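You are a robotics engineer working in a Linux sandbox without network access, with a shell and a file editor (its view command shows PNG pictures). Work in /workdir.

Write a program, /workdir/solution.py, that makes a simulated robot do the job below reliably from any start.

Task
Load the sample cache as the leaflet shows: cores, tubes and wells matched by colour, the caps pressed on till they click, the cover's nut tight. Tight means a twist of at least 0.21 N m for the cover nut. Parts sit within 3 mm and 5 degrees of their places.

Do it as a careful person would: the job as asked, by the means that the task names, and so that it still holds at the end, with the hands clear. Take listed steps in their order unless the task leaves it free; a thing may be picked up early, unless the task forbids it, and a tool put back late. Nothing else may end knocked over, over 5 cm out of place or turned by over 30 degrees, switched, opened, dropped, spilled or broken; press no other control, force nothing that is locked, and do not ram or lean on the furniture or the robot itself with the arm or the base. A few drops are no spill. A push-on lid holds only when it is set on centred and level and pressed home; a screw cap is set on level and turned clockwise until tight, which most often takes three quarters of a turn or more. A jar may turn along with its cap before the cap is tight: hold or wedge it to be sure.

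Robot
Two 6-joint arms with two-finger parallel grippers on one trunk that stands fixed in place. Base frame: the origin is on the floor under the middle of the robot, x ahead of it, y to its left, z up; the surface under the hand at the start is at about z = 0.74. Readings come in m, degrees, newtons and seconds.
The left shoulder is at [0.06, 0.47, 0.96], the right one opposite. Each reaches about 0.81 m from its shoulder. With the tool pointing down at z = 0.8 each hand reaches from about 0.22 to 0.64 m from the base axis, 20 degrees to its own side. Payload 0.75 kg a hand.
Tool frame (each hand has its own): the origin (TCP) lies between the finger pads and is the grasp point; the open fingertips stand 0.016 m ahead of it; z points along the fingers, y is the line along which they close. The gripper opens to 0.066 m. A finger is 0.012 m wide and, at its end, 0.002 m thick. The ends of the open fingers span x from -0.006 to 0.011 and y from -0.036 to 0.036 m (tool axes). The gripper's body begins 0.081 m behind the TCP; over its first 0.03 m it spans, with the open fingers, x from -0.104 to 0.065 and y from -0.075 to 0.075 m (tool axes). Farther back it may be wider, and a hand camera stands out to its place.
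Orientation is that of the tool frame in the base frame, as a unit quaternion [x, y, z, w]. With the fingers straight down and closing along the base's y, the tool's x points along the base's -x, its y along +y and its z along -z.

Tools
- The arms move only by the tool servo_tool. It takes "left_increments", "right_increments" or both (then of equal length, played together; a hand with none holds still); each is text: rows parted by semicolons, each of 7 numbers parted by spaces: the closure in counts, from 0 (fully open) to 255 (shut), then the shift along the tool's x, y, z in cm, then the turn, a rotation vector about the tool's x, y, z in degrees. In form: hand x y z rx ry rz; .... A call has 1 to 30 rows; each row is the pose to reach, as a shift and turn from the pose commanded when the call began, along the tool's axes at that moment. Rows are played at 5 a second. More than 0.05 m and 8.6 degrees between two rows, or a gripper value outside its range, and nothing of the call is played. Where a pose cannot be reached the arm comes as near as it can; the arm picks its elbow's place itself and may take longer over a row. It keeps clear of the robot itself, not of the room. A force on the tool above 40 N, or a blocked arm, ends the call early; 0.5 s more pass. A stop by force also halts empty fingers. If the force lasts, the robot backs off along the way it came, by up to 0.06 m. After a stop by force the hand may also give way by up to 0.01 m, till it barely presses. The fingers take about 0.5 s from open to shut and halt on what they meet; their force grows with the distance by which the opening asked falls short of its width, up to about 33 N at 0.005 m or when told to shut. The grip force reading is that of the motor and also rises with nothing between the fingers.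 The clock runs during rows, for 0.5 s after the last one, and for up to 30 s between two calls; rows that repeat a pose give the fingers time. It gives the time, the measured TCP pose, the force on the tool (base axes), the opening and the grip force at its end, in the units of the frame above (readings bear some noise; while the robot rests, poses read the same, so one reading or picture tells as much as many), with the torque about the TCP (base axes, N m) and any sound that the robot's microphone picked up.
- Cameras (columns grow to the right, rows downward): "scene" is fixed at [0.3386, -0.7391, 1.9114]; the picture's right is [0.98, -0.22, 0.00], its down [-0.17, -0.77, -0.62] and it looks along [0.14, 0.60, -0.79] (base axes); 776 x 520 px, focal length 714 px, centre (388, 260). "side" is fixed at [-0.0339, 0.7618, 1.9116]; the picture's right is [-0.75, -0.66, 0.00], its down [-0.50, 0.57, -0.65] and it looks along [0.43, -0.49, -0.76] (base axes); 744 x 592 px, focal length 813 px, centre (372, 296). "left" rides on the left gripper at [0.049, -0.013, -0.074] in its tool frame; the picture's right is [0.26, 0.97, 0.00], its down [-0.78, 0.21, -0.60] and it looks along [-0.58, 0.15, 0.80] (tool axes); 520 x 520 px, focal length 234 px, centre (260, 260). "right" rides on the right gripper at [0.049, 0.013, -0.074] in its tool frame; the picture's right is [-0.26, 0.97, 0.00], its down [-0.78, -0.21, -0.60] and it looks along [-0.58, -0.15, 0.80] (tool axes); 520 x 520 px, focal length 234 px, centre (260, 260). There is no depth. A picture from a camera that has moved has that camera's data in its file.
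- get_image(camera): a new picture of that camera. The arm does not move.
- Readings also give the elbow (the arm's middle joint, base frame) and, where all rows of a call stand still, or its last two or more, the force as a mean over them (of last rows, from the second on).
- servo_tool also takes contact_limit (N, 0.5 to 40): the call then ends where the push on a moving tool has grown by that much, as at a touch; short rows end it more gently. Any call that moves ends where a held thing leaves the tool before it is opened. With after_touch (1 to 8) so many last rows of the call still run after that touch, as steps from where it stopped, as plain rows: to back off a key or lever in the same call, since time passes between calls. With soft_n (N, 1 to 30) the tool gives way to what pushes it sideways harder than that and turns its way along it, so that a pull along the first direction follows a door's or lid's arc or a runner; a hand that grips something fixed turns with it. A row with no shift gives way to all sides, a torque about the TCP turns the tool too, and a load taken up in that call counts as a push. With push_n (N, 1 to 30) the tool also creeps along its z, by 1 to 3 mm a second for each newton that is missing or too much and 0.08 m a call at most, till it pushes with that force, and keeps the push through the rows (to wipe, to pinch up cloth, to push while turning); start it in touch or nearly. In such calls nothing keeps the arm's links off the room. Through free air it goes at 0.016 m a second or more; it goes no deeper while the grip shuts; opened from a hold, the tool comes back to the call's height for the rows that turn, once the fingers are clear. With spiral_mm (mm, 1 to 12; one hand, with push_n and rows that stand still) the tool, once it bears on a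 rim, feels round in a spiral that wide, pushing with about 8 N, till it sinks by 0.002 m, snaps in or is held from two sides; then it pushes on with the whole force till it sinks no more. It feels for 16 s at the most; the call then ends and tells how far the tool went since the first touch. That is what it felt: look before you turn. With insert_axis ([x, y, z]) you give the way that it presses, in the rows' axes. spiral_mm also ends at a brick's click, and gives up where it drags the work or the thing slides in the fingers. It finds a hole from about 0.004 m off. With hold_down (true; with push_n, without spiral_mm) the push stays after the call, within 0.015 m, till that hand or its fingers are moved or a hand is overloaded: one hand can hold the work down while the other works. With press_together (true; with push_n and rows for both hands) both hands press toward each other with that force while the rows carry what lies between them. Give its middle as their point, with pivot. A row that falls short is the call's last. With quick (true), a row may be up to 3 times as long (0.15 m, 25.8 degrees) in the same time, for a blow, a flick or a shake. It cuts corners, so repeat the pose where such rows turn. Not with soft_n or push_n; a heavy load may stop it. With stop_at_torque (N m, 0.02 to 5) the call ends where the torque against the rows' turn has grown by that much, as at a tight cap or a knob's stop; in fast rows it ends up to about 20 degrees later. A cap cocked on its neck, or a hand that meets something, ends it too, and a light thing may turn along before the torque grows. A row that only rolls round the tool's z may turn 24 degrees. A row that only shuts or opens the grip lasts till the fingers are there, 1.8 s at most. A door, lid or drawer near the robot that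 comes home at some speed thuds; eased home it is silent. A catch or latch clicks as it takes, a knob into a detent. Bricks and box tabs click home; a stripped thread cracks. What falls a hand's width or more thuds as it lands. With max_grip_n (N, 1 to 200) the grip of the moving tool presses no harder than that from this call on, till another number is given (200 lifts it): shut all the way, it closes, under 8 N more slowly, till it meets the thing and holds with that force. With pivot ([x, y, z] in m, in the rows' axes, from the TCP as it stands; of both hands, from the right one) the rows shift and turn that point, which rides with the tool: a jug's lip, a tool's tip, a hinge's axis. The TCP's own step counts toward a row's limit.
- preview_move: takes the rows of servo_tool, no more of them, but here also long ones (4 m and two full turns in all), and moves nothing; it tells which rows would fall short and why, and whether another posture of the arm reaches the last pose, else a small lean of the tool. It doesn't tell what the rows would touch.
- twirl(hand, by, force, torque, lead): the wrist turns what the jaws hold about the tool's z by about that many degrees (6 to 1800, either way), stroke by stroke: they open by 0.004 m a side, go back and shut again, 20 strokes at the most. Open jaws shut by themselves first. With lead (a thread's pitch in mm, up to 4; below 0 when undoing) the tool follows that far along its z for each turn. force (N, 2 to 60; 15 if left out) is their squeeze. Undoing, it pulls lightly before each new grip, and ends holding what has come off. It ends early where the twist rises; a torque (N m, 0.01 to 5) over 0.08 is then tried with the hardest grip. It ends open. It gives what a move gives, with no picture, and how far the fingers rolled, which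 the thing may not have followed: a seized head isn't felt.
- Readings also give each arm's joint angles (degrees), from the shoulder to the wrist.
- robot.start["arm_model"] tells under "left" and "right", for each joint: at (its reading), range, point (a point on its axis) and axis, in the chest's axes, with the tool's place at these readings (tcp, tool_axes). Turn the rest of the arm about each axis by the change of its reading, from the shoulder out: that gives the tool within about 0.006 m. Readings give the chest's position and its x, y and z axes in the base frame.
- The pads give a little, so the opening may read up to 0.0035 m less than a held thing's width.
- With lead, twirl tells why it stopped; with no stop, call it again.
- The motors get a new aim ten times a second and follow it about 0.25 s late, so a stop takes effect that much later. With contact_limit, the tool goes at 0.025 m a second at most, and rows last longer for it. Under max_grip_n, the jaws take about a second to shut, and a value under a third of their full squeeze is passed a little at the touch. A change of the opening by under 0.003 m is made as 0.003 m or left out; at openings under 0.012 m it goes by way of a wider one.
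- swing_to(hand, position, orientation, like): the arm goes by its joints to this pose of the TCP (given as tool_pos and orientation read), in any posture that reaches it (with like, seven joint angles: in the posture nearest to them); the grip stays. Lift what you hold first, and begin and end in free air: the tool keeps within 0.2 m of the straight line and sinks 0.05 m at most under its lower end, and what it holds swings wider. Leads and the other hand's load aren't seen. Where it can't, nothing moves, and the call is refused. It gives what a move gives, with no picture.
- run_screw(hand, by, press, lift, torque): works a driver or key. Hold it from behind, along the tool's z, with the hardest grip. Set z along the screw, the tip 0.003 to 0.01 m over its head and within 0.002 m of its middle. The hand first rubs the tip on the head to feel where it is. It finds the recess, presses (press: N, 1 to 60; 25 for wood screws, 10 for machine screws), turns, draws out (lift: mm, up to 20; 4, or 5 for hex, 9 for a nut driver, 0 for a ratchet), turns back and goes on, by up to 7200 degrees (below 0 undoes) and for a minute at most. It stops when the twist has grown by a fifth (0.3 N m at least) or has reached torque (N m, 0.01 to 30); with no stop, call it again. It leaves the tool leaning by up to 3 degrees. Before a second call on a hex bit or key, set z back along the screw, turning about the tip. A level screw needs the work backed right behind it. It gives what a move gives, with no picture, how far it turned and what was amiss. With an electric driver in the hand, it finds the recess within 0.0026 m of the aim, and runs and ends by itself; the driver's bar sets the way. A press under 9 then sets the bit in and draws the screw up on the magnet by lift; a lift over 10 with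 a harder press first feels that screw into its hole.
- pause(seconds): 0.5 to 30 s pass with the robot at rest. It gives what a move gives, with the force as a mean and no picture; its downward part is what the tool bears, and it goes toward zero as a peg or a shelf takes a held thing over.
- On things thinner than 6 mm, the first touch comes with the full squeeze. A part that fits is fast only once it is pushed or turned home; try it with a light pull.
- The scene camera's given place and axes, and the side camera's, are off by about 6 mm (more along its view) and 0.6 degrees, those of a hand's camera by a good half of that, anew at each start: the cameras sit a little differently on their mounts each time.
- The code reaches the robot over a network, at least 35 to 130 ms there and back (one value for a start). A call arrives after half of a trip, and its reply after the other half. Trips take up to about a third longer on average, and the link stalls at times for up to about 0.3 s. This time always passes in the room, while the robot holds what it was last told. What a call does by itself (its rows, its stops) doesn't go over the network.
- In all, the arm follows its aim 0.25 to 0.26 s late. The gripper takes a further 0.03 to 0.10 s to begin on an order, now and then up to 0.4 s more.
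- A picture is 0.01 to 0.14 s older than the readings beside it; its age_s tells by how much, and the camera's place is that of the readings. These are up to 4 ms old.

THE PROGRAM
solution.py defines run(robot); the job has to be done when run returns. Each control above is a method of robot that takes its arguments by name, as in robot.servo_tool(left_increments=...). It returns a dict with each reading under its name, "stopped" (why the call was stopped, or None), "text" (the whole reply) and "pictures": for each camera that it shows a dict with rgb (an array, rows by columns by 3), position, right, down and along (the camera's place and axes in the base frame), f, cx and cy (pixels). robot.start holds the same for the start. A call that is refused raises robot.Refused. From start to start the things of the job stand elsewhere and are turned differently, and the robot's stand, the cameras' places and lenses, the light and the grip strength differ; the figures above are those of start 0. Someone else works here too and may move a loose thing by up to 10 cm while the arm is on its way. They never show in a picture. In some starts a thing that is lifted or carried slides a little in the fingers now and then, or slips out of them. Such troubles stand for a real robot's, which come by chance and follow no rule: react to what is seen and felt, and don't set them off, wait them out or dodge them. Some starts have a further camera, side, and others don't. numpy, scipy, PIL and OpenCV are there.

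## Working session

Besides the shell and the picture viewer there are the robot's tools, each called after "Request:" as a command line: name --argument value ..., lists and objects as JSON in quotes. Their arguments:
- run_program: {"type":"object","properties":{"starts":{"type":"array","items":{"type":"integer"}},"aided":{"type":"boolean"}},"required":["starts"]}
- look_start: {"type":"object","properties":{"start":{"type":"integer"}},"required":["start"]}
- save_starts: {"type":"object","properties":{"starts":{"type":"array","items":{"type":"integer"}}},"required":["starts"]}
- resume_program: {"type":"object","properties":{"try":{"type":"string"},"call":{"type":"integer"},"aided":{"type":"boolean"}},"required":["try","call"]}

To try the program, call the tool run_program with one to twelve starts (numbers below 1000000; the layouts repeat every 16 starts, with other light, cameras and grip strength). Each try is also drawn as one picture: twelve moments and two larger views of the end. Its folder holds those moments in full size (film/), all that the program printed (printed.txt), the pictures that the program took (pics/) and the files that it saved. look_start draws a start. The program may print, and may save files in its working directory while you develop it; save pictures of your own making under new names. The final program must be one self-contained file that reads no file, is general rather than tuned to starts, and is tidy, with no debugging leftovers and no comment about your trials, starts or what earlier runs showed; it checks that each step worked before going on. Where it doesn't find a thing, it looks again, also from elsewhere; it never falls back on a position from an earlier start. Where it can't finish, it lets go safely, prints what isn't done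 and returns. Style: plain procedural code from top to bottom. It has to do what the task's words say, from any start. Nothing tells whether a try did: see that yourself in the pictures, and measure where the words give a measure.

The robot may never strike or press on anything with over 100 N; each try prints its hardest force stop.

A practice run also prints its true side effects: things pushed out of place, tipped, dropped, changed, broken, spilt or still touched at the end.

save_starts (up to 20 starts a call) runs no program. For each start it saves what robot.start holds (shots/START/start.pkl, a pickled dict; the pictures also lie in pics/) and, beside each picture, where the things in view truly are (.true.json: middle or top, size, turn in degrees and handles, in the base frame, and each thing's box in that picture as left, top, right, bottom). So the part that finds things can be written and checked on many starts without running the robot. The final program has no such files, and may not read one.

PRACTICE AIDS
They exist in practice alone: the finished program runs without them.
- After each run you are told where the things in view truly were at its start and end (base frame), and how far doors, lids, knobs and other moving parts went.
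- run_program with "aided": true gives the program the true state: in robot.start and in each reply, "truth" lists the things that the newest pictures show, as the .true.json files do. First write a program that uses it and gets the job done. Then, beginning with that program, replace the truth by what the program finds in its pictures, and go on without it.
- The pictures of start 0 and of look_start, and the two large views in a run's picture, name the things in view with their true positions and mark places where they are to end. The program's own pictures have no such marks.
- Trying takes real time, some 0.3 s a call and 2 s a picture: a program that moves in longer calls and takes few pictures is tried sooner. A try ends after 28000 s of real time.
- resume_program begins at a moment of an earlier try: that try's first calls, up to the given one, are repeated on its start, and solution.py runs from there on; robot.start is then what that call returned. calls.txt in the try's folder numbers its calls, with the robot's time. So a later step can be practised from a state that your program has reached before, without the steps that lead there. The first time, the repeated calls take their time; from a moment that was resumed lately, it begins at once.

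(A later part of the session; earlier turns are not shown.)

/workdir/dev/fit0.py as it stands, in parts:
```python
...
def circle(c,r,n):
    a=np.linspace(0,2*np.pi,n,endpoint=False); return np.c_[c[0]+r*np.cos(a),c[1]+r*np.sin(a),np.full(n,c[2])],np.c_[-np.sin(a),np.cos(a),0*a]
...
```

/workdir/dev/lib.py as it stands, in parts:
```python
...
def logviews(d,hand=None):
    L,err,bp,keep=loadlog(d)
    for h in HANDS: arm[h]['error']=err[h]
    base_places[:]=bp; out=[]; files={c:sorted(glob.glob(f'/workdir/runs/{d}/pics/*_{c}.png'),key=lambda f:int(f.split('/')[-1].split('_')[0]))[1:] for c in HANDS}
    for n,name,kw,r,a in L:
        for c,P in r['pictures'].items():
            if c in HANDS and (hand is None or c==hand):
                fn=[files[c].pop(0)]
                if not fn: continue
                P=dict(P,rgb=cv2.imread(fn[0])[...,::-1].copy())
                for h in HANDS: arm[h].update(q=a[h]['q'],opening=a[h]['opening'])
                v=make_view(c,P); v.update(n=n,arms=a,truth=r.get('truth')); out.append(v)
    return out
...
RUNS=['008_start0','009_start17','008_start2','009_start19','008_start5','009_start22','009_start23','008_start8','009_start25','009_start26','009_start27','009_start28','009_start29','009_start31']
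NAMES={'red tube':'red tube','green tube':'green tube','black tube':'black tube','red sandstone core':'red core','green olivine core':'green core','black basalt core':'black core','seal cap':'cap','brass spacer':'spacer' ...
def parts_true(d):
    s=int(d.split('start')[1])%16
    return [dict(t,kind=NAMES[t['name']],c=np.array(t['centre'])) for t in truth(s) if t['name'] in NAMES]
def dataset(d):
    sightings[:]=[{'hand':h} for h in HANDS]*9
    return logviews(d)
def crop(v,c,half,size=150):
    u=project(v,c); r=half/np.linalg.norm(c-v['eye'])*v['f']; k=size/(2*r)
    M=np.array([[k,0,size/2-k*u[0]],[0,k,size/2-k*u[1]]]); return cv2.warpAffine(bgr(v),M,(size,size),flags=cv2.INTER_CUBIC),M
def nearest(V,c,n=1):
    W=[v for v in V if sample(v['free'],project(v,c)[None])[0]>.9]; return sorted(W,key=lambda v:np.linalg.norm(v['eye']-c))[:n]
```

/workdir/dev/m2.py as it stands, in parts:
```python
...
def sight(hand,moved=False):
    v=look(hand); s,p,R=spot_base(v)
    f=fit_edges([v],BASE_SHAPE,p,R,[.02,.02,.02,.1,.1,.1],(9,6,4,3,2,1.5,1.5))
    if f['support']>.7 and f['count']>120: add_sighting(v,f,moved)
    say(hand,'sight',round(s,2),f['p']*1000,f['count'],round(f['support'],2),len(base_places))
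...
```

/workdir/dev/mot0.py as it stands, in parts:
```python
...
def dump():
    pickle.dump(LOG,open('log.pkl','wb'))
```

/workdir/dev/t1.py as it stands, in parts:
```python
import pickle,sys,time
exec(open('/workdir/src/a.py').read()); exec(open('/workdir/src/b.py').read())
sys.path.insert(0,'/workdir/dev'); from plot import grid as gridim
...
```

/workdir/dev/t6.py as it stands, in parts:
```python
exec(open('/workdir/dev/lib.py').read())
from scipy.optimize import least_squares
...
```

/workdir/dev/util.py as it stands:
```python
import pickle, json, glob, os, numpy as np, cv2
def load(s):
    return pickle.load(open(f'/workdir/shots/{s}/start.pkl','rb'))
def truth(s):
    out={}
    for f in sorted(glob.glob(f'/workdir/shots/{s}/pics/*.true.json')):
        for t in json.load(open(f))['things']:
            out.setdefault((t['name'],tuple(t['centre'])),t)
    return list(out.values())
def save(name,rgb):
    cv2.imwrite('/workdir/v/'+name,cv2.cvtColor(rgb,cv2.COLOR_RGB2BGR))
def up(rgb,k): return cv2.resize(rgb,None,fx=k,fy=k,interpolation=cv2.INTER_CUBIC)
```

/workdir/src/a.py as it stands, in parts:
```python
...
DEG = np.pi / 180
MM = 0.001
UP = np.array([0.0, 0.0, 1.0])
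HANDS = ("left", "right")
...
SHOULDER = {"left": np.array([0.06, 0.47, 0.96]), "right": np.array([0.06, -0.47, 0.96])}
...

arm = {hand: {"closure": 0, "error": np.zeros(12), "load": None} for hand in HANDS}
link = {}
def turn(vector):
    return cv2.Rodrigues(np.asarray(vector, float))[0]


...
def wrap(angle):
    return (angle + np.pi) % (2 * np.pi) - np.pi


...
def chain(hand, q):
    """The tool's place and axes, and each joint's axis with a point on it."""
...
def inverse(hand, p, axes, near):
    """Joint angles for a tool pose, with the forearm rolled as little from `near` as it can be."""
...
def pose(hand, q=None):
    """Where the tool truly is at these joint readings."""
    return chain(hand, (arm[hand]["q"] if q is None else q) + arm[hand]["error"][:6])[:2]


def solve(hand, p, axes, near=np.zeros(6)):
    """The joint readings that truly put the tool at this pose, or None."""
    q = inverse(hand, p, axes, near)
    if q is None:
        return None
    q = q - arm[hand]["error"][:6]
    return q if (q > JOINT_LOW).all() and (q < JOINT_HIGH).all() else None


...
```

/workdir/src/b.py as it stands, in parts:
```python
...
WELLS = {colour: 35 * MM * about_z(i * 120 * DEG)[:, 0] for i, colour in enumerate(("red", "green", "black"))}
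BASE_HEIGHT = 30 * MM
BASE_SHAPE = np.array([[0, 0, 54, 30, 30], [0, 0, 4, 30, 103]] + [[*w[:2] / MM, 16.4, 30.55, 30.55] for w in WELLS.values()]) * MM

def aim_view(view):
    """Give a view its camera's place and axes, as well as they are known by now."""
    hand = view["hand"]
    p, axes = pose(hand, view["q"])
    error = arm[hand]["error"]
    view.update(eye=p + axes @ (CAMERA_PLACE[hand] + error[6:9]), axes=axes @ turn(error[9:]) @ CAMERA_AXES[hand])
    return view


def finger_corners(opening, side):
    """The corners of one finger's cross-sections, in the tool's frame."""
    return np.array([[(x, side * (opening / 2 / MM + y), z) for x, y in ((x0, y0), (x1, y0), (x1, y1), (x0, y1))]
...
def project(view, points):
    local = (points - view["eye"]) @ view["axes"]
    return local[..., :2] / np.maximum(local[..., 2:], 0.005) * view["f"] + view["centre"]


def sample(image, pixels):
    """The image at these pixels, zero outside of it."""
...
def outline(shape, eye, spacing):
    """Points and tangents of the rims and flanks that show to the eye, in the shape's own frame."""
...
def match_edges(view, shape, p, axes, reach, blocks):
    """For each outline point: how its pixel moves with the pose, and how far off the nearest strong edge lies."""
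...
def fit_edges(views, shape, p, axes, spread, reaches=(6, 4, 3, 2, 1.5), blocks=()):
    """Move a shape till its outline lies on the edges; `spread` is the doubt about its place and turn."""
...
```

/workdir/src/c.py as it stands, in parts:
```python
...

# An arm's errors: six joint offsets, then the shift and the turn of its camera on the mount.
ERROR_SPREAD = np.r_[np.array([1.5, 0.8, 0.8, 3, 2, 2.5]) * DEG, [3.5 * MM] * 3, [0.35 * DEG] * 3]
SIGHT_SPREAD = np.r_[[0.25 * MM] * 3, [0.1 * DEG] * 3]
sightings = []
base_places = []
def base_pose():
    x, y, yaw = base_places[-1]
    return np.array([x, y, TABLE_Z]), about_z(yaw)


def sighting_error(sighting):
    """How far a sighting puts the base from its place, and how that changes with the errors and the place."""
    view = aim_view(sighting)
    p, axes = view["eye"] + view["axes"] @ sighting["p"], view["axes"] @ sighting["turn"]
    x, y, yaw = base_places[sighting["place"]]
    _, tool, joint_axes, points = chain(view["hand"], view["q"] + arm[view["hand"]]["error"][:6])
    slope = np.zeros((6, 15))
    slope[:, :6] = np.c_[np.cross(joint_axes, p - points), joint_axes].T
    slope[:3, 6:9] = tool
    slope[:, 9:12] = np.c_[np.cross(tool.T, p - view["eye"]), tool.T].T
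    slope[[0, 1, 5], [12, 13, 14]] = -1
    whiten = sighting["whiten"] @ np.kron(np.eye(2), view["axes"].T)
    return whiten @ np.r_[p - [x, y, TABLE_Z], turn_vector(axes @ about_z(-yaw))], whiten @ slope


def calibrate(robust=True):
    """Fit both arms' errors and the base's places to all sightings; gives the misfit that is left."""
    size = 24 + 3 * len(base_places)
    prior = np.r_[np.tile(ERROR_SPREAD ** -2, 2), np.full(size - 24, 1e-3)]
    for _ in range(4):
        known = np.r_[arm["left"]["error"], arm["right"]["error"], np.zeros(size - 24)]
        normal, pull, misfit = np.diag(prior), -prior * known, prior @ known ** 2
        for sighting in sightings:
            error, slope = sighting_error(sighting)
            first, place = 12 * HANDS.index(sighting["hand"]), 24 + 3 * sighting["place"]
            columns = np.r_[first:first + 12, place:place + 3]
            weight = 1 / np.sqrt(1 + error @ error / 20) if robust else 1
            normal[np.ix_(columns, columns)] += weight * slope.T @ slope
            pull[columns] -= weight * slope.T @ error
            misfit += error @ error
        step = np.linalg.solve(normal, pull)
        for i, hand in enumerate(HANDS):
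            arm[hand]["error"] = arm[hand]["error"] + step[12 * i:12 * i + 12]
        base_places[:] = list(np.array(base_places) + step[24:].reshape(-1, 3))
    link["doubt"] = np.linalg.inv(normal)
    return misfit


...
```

```bash
cd /workdir; python3 - <<'E'
import re
a=open('src/a.py').read()
a=a.replace('''arm = {hand: {"closure": 0, "error": np.zeros(12), "load": None} for hand in HANDS}''','''# An arm's errors: six joint offsets, the shift and turn of its camera, and the shift and turn of its stand.
ERROR_SPREAD = np.r_[np.array([1, 0.4, 0.4, 3, 2, 2.5]) * DEG, [3.5 * MM] * 3, [0.35 * DEG] * 3,
                     np.array([5, 4, 2]) * MM, np.array([0.3, 0.3, 0.01]) * DEG]

arm = {hand: {"closure": 0, "error": np.zeros(18), "load": None} for hand in HANDS}''')
a=a.replace('''    return chain(hand, (arm[hand]["q"] if q is None else q) + arm[hand]["error"][:6])[:2]
''','''    error = arm[hand]["error"]
    p, axes = chain(hand, (arm[hand]["q"] if q is None else q) + error[:6])[:2]
    stand = turn(error[15:])
    return SHOULDER[hand] + error[12:15] + stand @ (p - SHOULDER[hand]), stand @ axes
''')
a=a.replace('''    q = inverse(hand, p, axes, near)
    if q is None:
        return None
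    q = q - arm[hand]["error"][:6]
''','''    error = arm[hand]["error"]
    stand = turn(-error[15:])
    q = inverse(hand, SHOULDER[hand] + stand @ (p - SHOULDER[hand] - error[12:15]), stand @ axes, near)
    if q is None:
        return None
    q = q - error[:6]
''')
open('src/a.py','w').write(a)
b=open('src/b.py').read()
b=b.replace('turn(error[9:])','turn(error[9:12])')
open('src/b.py','w').write(b)
c=open('src/c.py').read()
c=c.replace('''# An arm's errors: six joint offsets, then the shift and the turn of its camera on the mount.
ERROR_SPREAD = np.r_[np.array([1.5, 0.8, 0.8, 3, 2, 2.5]) * DEG, [3.5 * MM] * 3, [0.35 * DEG] * 3]
''','')
c=c.replace('slope = np.zeros((6, 15))','slope = np.zeros((6, 21))')
c=c.replace('''    slope[[0, 1, 5], [12, 13, 14]] = -1
''','''    slope[:3, 12:15] = np.eye(3)
    slope[:, 15:18] = np.c_[np.cross(np.eye(3), p - points[0]), np.eye(3)].T
    slope[[0, 1, 5], [18, 19, 20]] = -1
''')
c=c.replace('size = 24 +','size = 36 +').replace('size - 24','size - 36').replace('12 * HANDS.index','18 * HANDS.index').replace('24 + 3 * sighting','36 + 3 * sighting').replace('first + 12','first + 18').replace('step[12 * i:12 * i + 12]','step[18 * i:18 * i + 18]').replace('step[24:]','step[36:]')
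open('src/c.py','w').write(c)
E
cat > dev/t9.py <<'E'
exec(open('/workdir/dev/lib.py').read())
D=pickle.load(open('dev/sight.pkl','rb')); C={}
for d in RUNS:
    E=D[d]; sightings[:]=[dict(s,whiten=np.linalg.cholesky(np.linalg.inv(s['doubt']+np.diag(SIGHT_SPREAD**2))).T) for s in E['S']]; base_places[:]=E['bp']
    for h in HANDS: arm[h]['error']=np.zeros(18)
    calibrate(); m=calibrate(); t=E['true']
    off=np.r_[base_places[0][:2]-t['centre'][:2],0]
    print(d,round(m),len(sightings),off/MM,round(wrap(base_places[0][2]-(t['yaw']+210)*DEG)/DEG,2))
    C[d]=dict(err={h:arm[h]['error'] for h in HANDS},bp=list(base_places),off=off)
pickle.dump(C,open('dev/cal18.pkl','wb'))
E
python3 dev/t9.py
python3 - <<'E'
s=open('/workdir/dev/lib.py').read()
s=s.replace("    for h in HANDS: arm[h]['error']=err[h]\n","    if len(err['left'])==12:\n        C=pickle.load(open('/workdir/dev/cal18.pkl','rb'))[d]; err,bp=C['err'],C['bp']\n    for h in HANDS: arm[h]['error']=err[h]\n")
s=s.replace("    return [dict(t,kind=NAMES[t['name']],c=np.array(t['centre'])) for t in truth(s) if t['name'] in NAMES]","    b=[t for t in truth(s) if t['name']=='cache base'][0]; off=np.r_[base_places[0][:2]-b['centre'][:2],0]\n    return [dict(t,kind=NAMES[t['name']],c=np.array(t['centre'])+off) for t in truth(s) if t['name'] in NAMES]")
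open('/workdir/dev/lib.py','w').write(s)
E
cat dev/plot.py | head -30
```

```text
008_start0 133 27 [-1.51 -2.44  0.  ] -0.15
009_start17 101 25 [0.54 0.09 0.  ] 0.05
008_start2 74 19 [4.68 0.93 0.  ] 0.04
009_start19 241 27 [-7.15 -4.21  0.  ] -0.72
008_start5 102 24 [-7.48 -3.95  0.  ] -0.35
009_start22 107 25 [ 2.47 -4.09  0.  ] -0.25
009_start23 132 26 [4.75 3.81 0.  ] 0.22
008_start8 128 25 [-4.34  7.04  0.  ] 0.23
009_start25 118 25 [3.53 2.69 0.  ] 0.23
009_start26 112 25 [ 4.04 -1.01  0.  ] -0.46
009_start27 91 25 [-0.24 -2.84  0.  ] -0.81
009_start28 79 24 [-4.09 -0.99  0.  ] 0.23
009_start29 114 25 [-1.8   5.99  0.  ] 1.03
009_start31 106 26 [ 1.53 -2.5   0.  ] -0.71
import numpy as np, cv2
def plot(series,w=500,h=260,title='',lines=True):
    im=np.full((h,w,3),255,np.uint8)
    X=np.concatenate([np.asarray(s[0],float) for s in series]); Y=np.concatenate([np.asarray(s[1],float) for s in series])
    x0,x1,y0,y1=np.nanmin(X),np.nanmax(X),np.nanmin(Y),np.nanmax(Y); x1+=1e-9; y1+=1e-9
    cols=[(200,0,0),(0,0,220),(0,150,0),(0,160,220),(180,0,180),(120,120,0),(0,0,0),(128,128,128)]
    f=lambda x,y:(int(45+(x-x0)/(x1-x0)*(w-55)),int(h-20-(y-y0)/(y1-y0)*(h-40)))
    for t in np.linspace(0,1,5):
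        y=y0+t*(y1-y0); cv2.line(im,f(x0,y),f(x1,y),(225,225,225)); cv2.putText(im,'%.3g'%y,(0,f(x0,y)[1]+3),0,.35,(0,0,0))
        x=x0+t*(x1-x0); cv2.putText(im,'%.3g'%x,(f(x,y0)[0]-15,h-4),0,.35,(0,0,0))
    for k,s in enumerate(series):
        P=[f(x,y) for x,y in zip(s[0],s[1]) if np.isfinite(y)]
        for i,p in enumerate(P):
            cv2.circle(im,p,2,cols[k%8],-1)
            if lines and i: cv2.line(im,P[i-1],p,cols[k%8],1,cv2.LINE_AA)
    cv2.putText(im,title,(60,12),0,.45,(0,0,0)); return im
def grid(ims,n,name='a.png'):
    ims=list(ims)
    while len(ims)%n: ims.append(np.zeros_like(ims[0]))
    cv2.imwrite('/workdir/v/'+name,np.vstack([np.hstack(ims[i:i+n]) for i in range(0,len(ims),n)]))
```

```bash
cd /workdir; cat > dev/t10.py <<'E'
exec(open('/workdir/dev/lib.py').read())
ims=[]
for d in sys.argv[1:]:
    V=dataset(d)
    for t in sorted(parts_true(d),key=lambda t:t['kind']):
        v=nearest(V,t['c'])[0]; half=max(t['size'])*.7+.004
        im,M=crop(v,t['c'],half,260); cv2.putText(im,'%s %d'%(t['kind'],t['tilt']),(2,12),0,.45,(0,255,255)); ims.append(im)
gridim(ims,6)
E
python3 dev/t10.py 009_start22 009_start31
```

```text
(no output)
```

View /workdir/v/a.png

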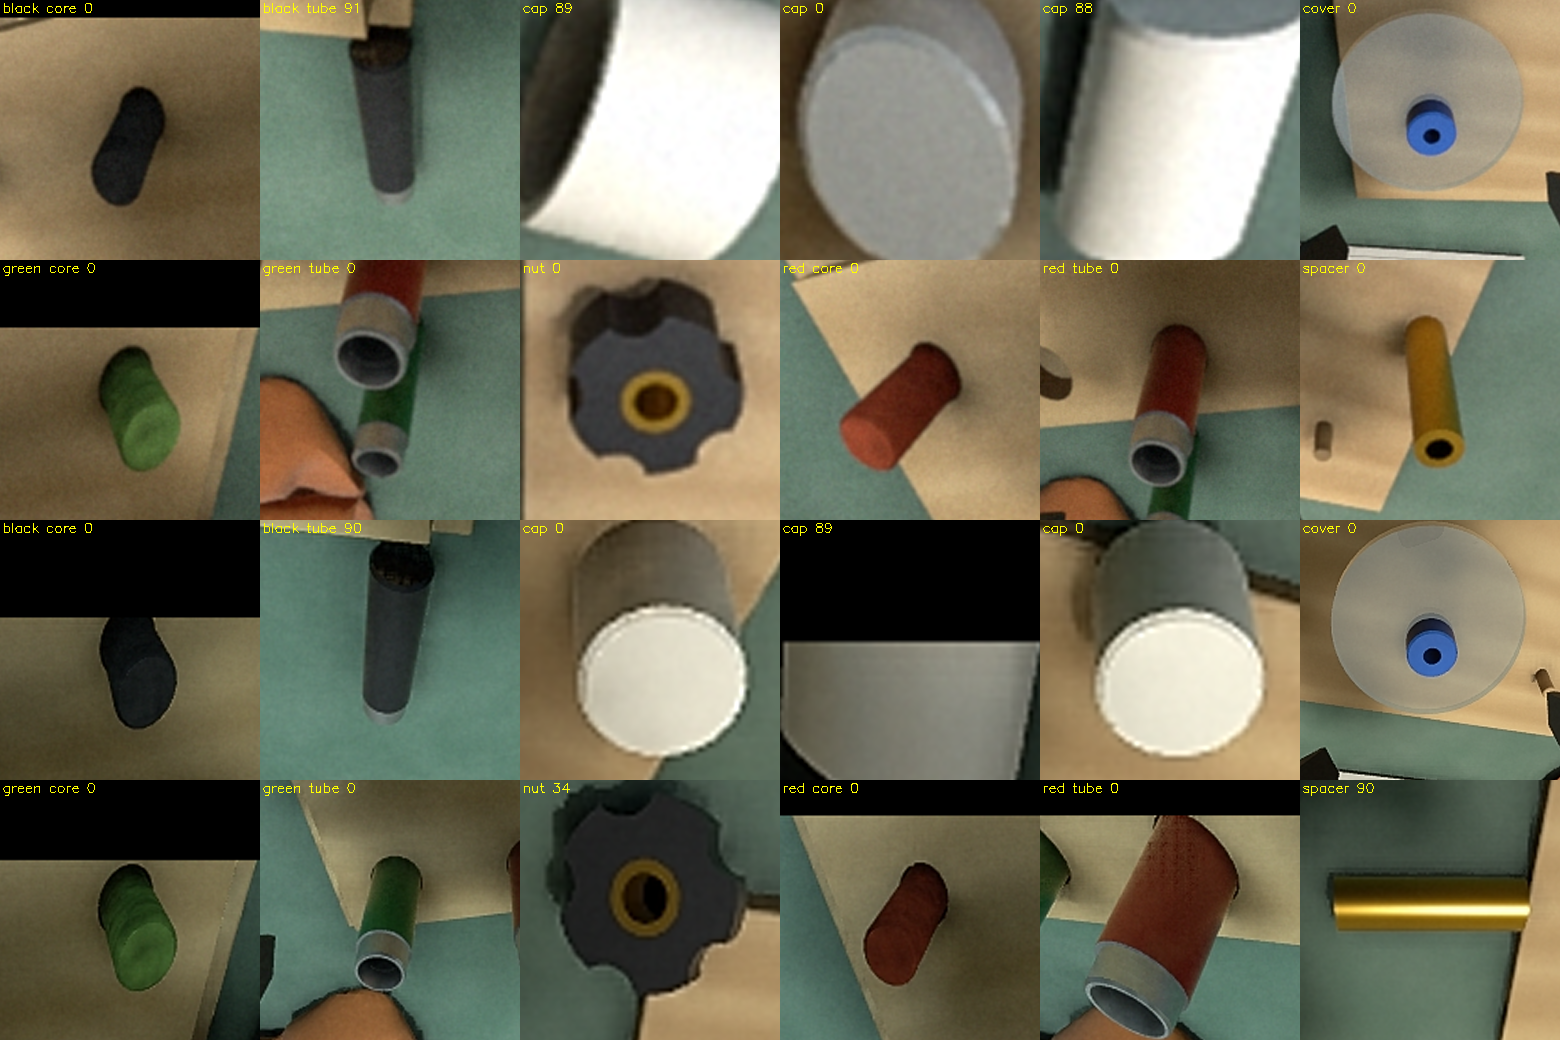

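```bash
cd /workdir; cat > dev/t11.py <<'E'
exec(open('/workdir/dev/lib.py').read())
SH={'tube':(lambda a:[[0,0,a[0],0,a[1]],[0,0,a[2],a[1],a[3]],[0,0,a[4],a[3],a[3]]],[10,59,9.5,70,7.5]),
'core':(lambda a:[[0,0,a[0],0,a[1]]],[6,58]),
'cap':(lambda a:[[0,0,a[0],0,a[1]]],[12,23.5]),
'spacer':(lambda a:[[0,0,a[0],0,a[1]],[0,0,a[2],a[1],a[1]]],[8,61,4.4]),
'cover':(lambda a:[[0,0,a[0],a[1],a[1]],[0,0,a[2],a[1],a[3]],[0,0,a[4],a[3],a[3]]],[50,3,11,17,4.4]),
'nut':(lambda a:[[0,0,a[0],a[1],a[1]],[0,0,a[2],a[1],a[1]]],[6.5,16,4])}
I={k:[] for k in SH}
for d in ['009_start17','009_start19','009_start22','009_start23','009_start25','009_start28','009_start29']:
    V=dataset(d)
    for t in parts_true(d):
        if t['tilt']>2: continue
        W=[dict(v,rgb=v['rgb']) for v in nearest(V,t['c'],3)]; k=t['kind'].split()[-1]
        if len(I[k])<8: I[k].append((W,np.r_[t['c'][:2],t['foot_top_z'][0]]))
def score(k,a):
    sh=np.array(SH[k][0](a),float)*MM; s=[]
    for W,p in I[k]:
        f=fit_edges(W,sh,p,np.eye(3),[.003,.003,.0003,.002,.002,.002],(3,2,1.5))
        o,st=[np.concatenate(x) for x in zip(*[match_edges(v,sh,f['p'],f['axes'],1.5,())[1:] for v in W])]
        s.append(np.mean(st*np.exp(-o**2/.7)))
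    return np.mean(s)
for k in SH:
    a=np.array(SH[k][1],float)
    for stp in (.5,.2):
        for i in range(len(a)):
            c=[(score(k,a+np.eye(len(a))[i]*j*stp),j) for j in (-3,-2,-1,0,1,2,3)]; a[i]+=max(c)[1]*stp
    print(k,a,round(max(c)[0],2),flush=True)
E
time python3 dev/t11.py
```

```text
tube [ 9.5 57.6  9.3 68.8  7.2] 0.52
core [ 5.8 55.9] 0.55
cap [12. 22.] 0.69
spacer [ 7.8 59.5  4.2] 0.79
cover [50.   3.7 12.7 14.9  4.2] 0.78
nut [ 6.5 13.9  4.2] 0.73
real	0m35.202s
user	0m33.980s
sys	0m0.879s
```

```bash
cd /workdir; sed -i 's/BASE_HEIGHT = 30 \* MM/BASE_HEIGHT = 32 * MM/; s/\[\[0, 0, 54, 30, 30\], \[0, 0, 4, 30, 103\]\]/[[0, 0, 54, 32, 32], [0, 0, 4, 32, 105]]/; s/16.4, 30.55, 30.55/16.4, 32.55, 32.55/' src/b.py; grep -n BASE_SHAPE src/b.py | head -2
python3 - <<'E'
exec(open('/workdir/dev/lib.py').read())
D=pickle.load(open('dev/sight.pkl','rb'))
for d in D:
    for s in D[d]['S']: s['p']=s['p']-s['turn'][:,2]*.002
pickle.dump(D,open('dev/sight.pkl','wb'))
E
python3 dev/t9.py | head -3
cat > dev/t12.py <<'E'
exec(open('/workdir/dev/lib.py').read())
SHAPES={'tube':[[0,0,9.6,0,59.3],[0,0,9.4,59.3,70.4],[0,0,7.2,70.4,70.4]],'core':[[0,0,5.8,0,58]],'cap':[[0,0,12,0,23.8]],'spacer':[[0,0,7.9,0,61.3],[0,0,4.2,61.3,61.3]],
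'cover':[[0,0,50,4,4],[0,0,12.7,4,17],[0,0,4.2,17,17]],'nut':[[0,0,16.5,16,16],[0,0,6.5,16,16],[0,0,4.2,16,16]]}
def draw(im,M,v,sh,p,R,col=(0,255,255)):
    pts=outline(sh,(v['eye']-p)@R,.0015)[0]; u=project(v,p+pts@R.T)@M[:,:2].T+M[:,2]
    for x in u: cv2.circle(im,tuple(np.rint(x*16).astype(int)),12,col,-1,cv2.LINE_AA,4)
if __name__=='__main__':
  ims=[]; V=dataset('009_start22'); seen=set()
  for t in parts_true('009_start22'):
    k=t['kind'].split()[-1]
    if t['tilt']>2 or k in seen: continue
    seen.add(k); W=nearest(V,t['c'],3); sh=np.array(SHAPES[k])*MM
    f=fit_edges(W,sh,np.r_[t['c'][:2],t['foot_top_z'][0]],np.eye(3),[.003,.003,.003,.002,.002,.002],(3,2,1.5)); print(k,f['p']*1000,t['foot_top_z'],f['support'])
    im,M=crop(W[0],t['c'],{'cover':.03,'cap':.028}.get(k,max(t['size'])*.6+.004),400); draw(im,M,W[0],sh,f['p'],f['axes']); ims.append(im)
  p,R=base_pose()
  for v in sorted(nearest(V,p+.1*UP,14),key=lambda v:v['eye'][2])[:2]:
    im,M=crop(v,p+.075*UP,.075,400); draw(im,M,v,np.r_[BASE_SHAPE,[[0,0,.054,0,.032],[0,0,.004,.105,.125]]],p,R); ims.append(im)
  gridim(ims,4)
E
python3 dev/t12.py
```

```text
14:BASE_SHAPE = np.array([[0, 0, 54, 32, 32], [0, 0, 4, 32, 105]] + [[*w[:2] / MM, 16.4, 32.55, 32.55] for w in WELLS.values()]) * MM
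008_start0 131 27 [-1.5  -2.42  0.  ] -0.15
009_start17 100 25 [0.54 0.11 0.  ] 0.05
008_start2 75 19 [4.78 0.83 0.  ] 0.06
core [524.89 224.5  747.18] [0.748, 0.806] 0.68082756
tube [590.52 224.04 748.36] [0.748, 0.818] 0.6263121
spacer [550.62 -54.3  747.06] [0.748, 0.809] 0.9594624
cover [ 604.61 -223.93  748.08] [0.748, 0.765] 0.83567977
cap [ 513.14 -112.3   747.37] [0.748, 0.772] 0.9070398
nut [ 509.28 -249.66  747.63] [0.748, 0.764] 0.71036625
```

View /workdir/v/a.png

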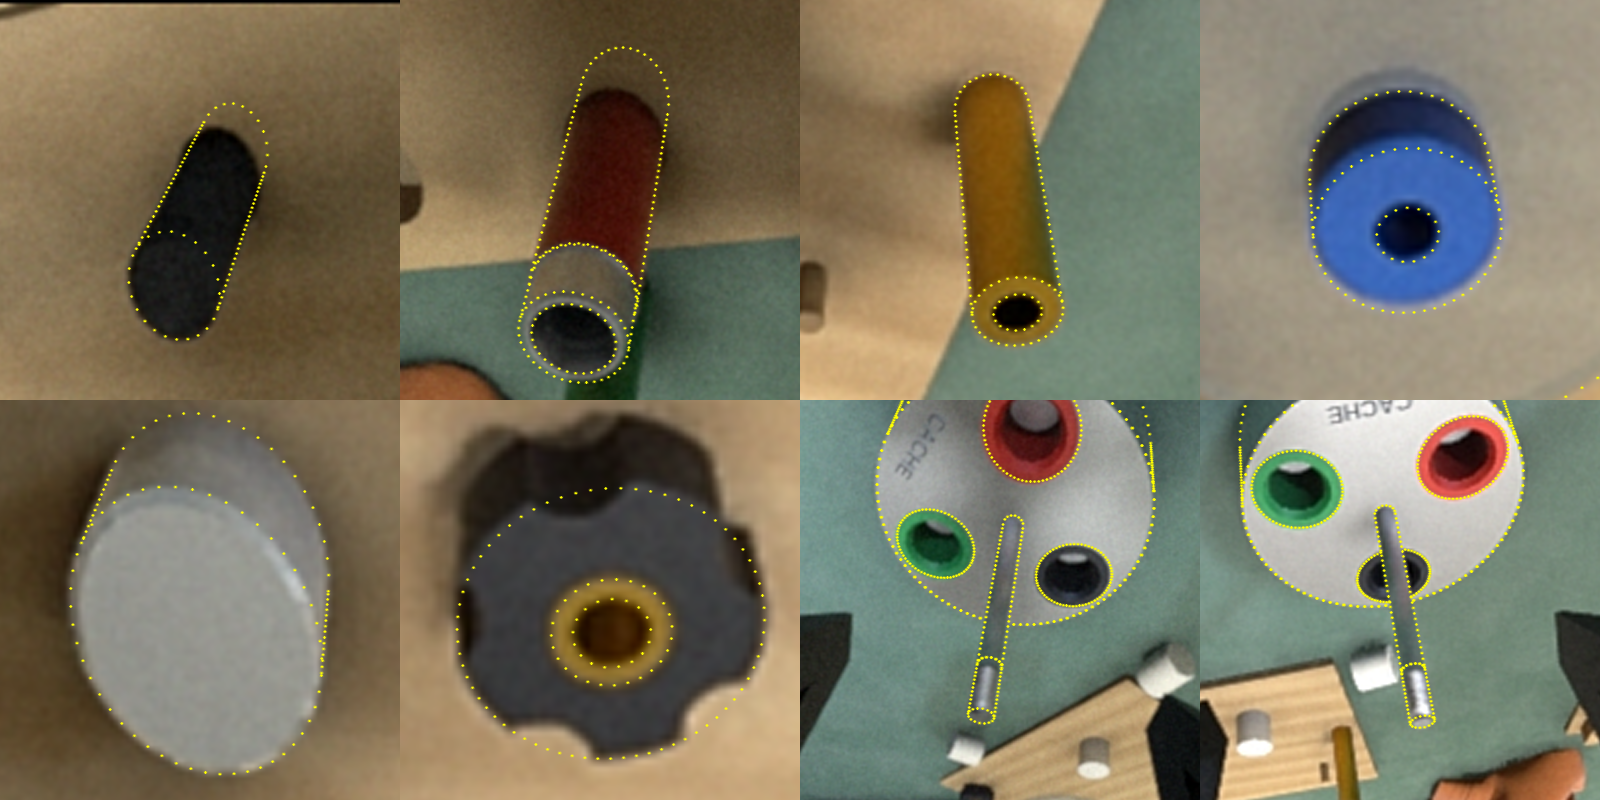

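```bash
cd /workdir; cat > dev/t13.py <<'E'
exec(open('/workdir/dev/lib.py').read())
ims=[]
for d in RUNS:
    V=dataset(d)
    for t in parts_true(d):
        if t['tilt']<3 or t['kind']=='cap': continue
        W=[v for v in V[:16] if sample(v['free'],project(v,t['c'])[None])[0]>.9 and np.abs(project(v,t['c'])-260).max()<200]
        v=min(W,key=lambda v:np.linalg.norm(v['eye']-t['c'])); im,M=crop(v,t['c'],.075,260); im=im[::-1,::-1].copy()
        cv2.putText(im,'%s %s %d'%(d[9:],t['kind'],t['tilt']),(2,12),0,.45,(0,255,255)); cv2.putText(im,str(t['centre']),(2,254),0,.45,(0,255,255)); ims.append(im)
gridim(ims,6); print(len(ims))
E
python3 dev/t13.py
```

```text
18
```

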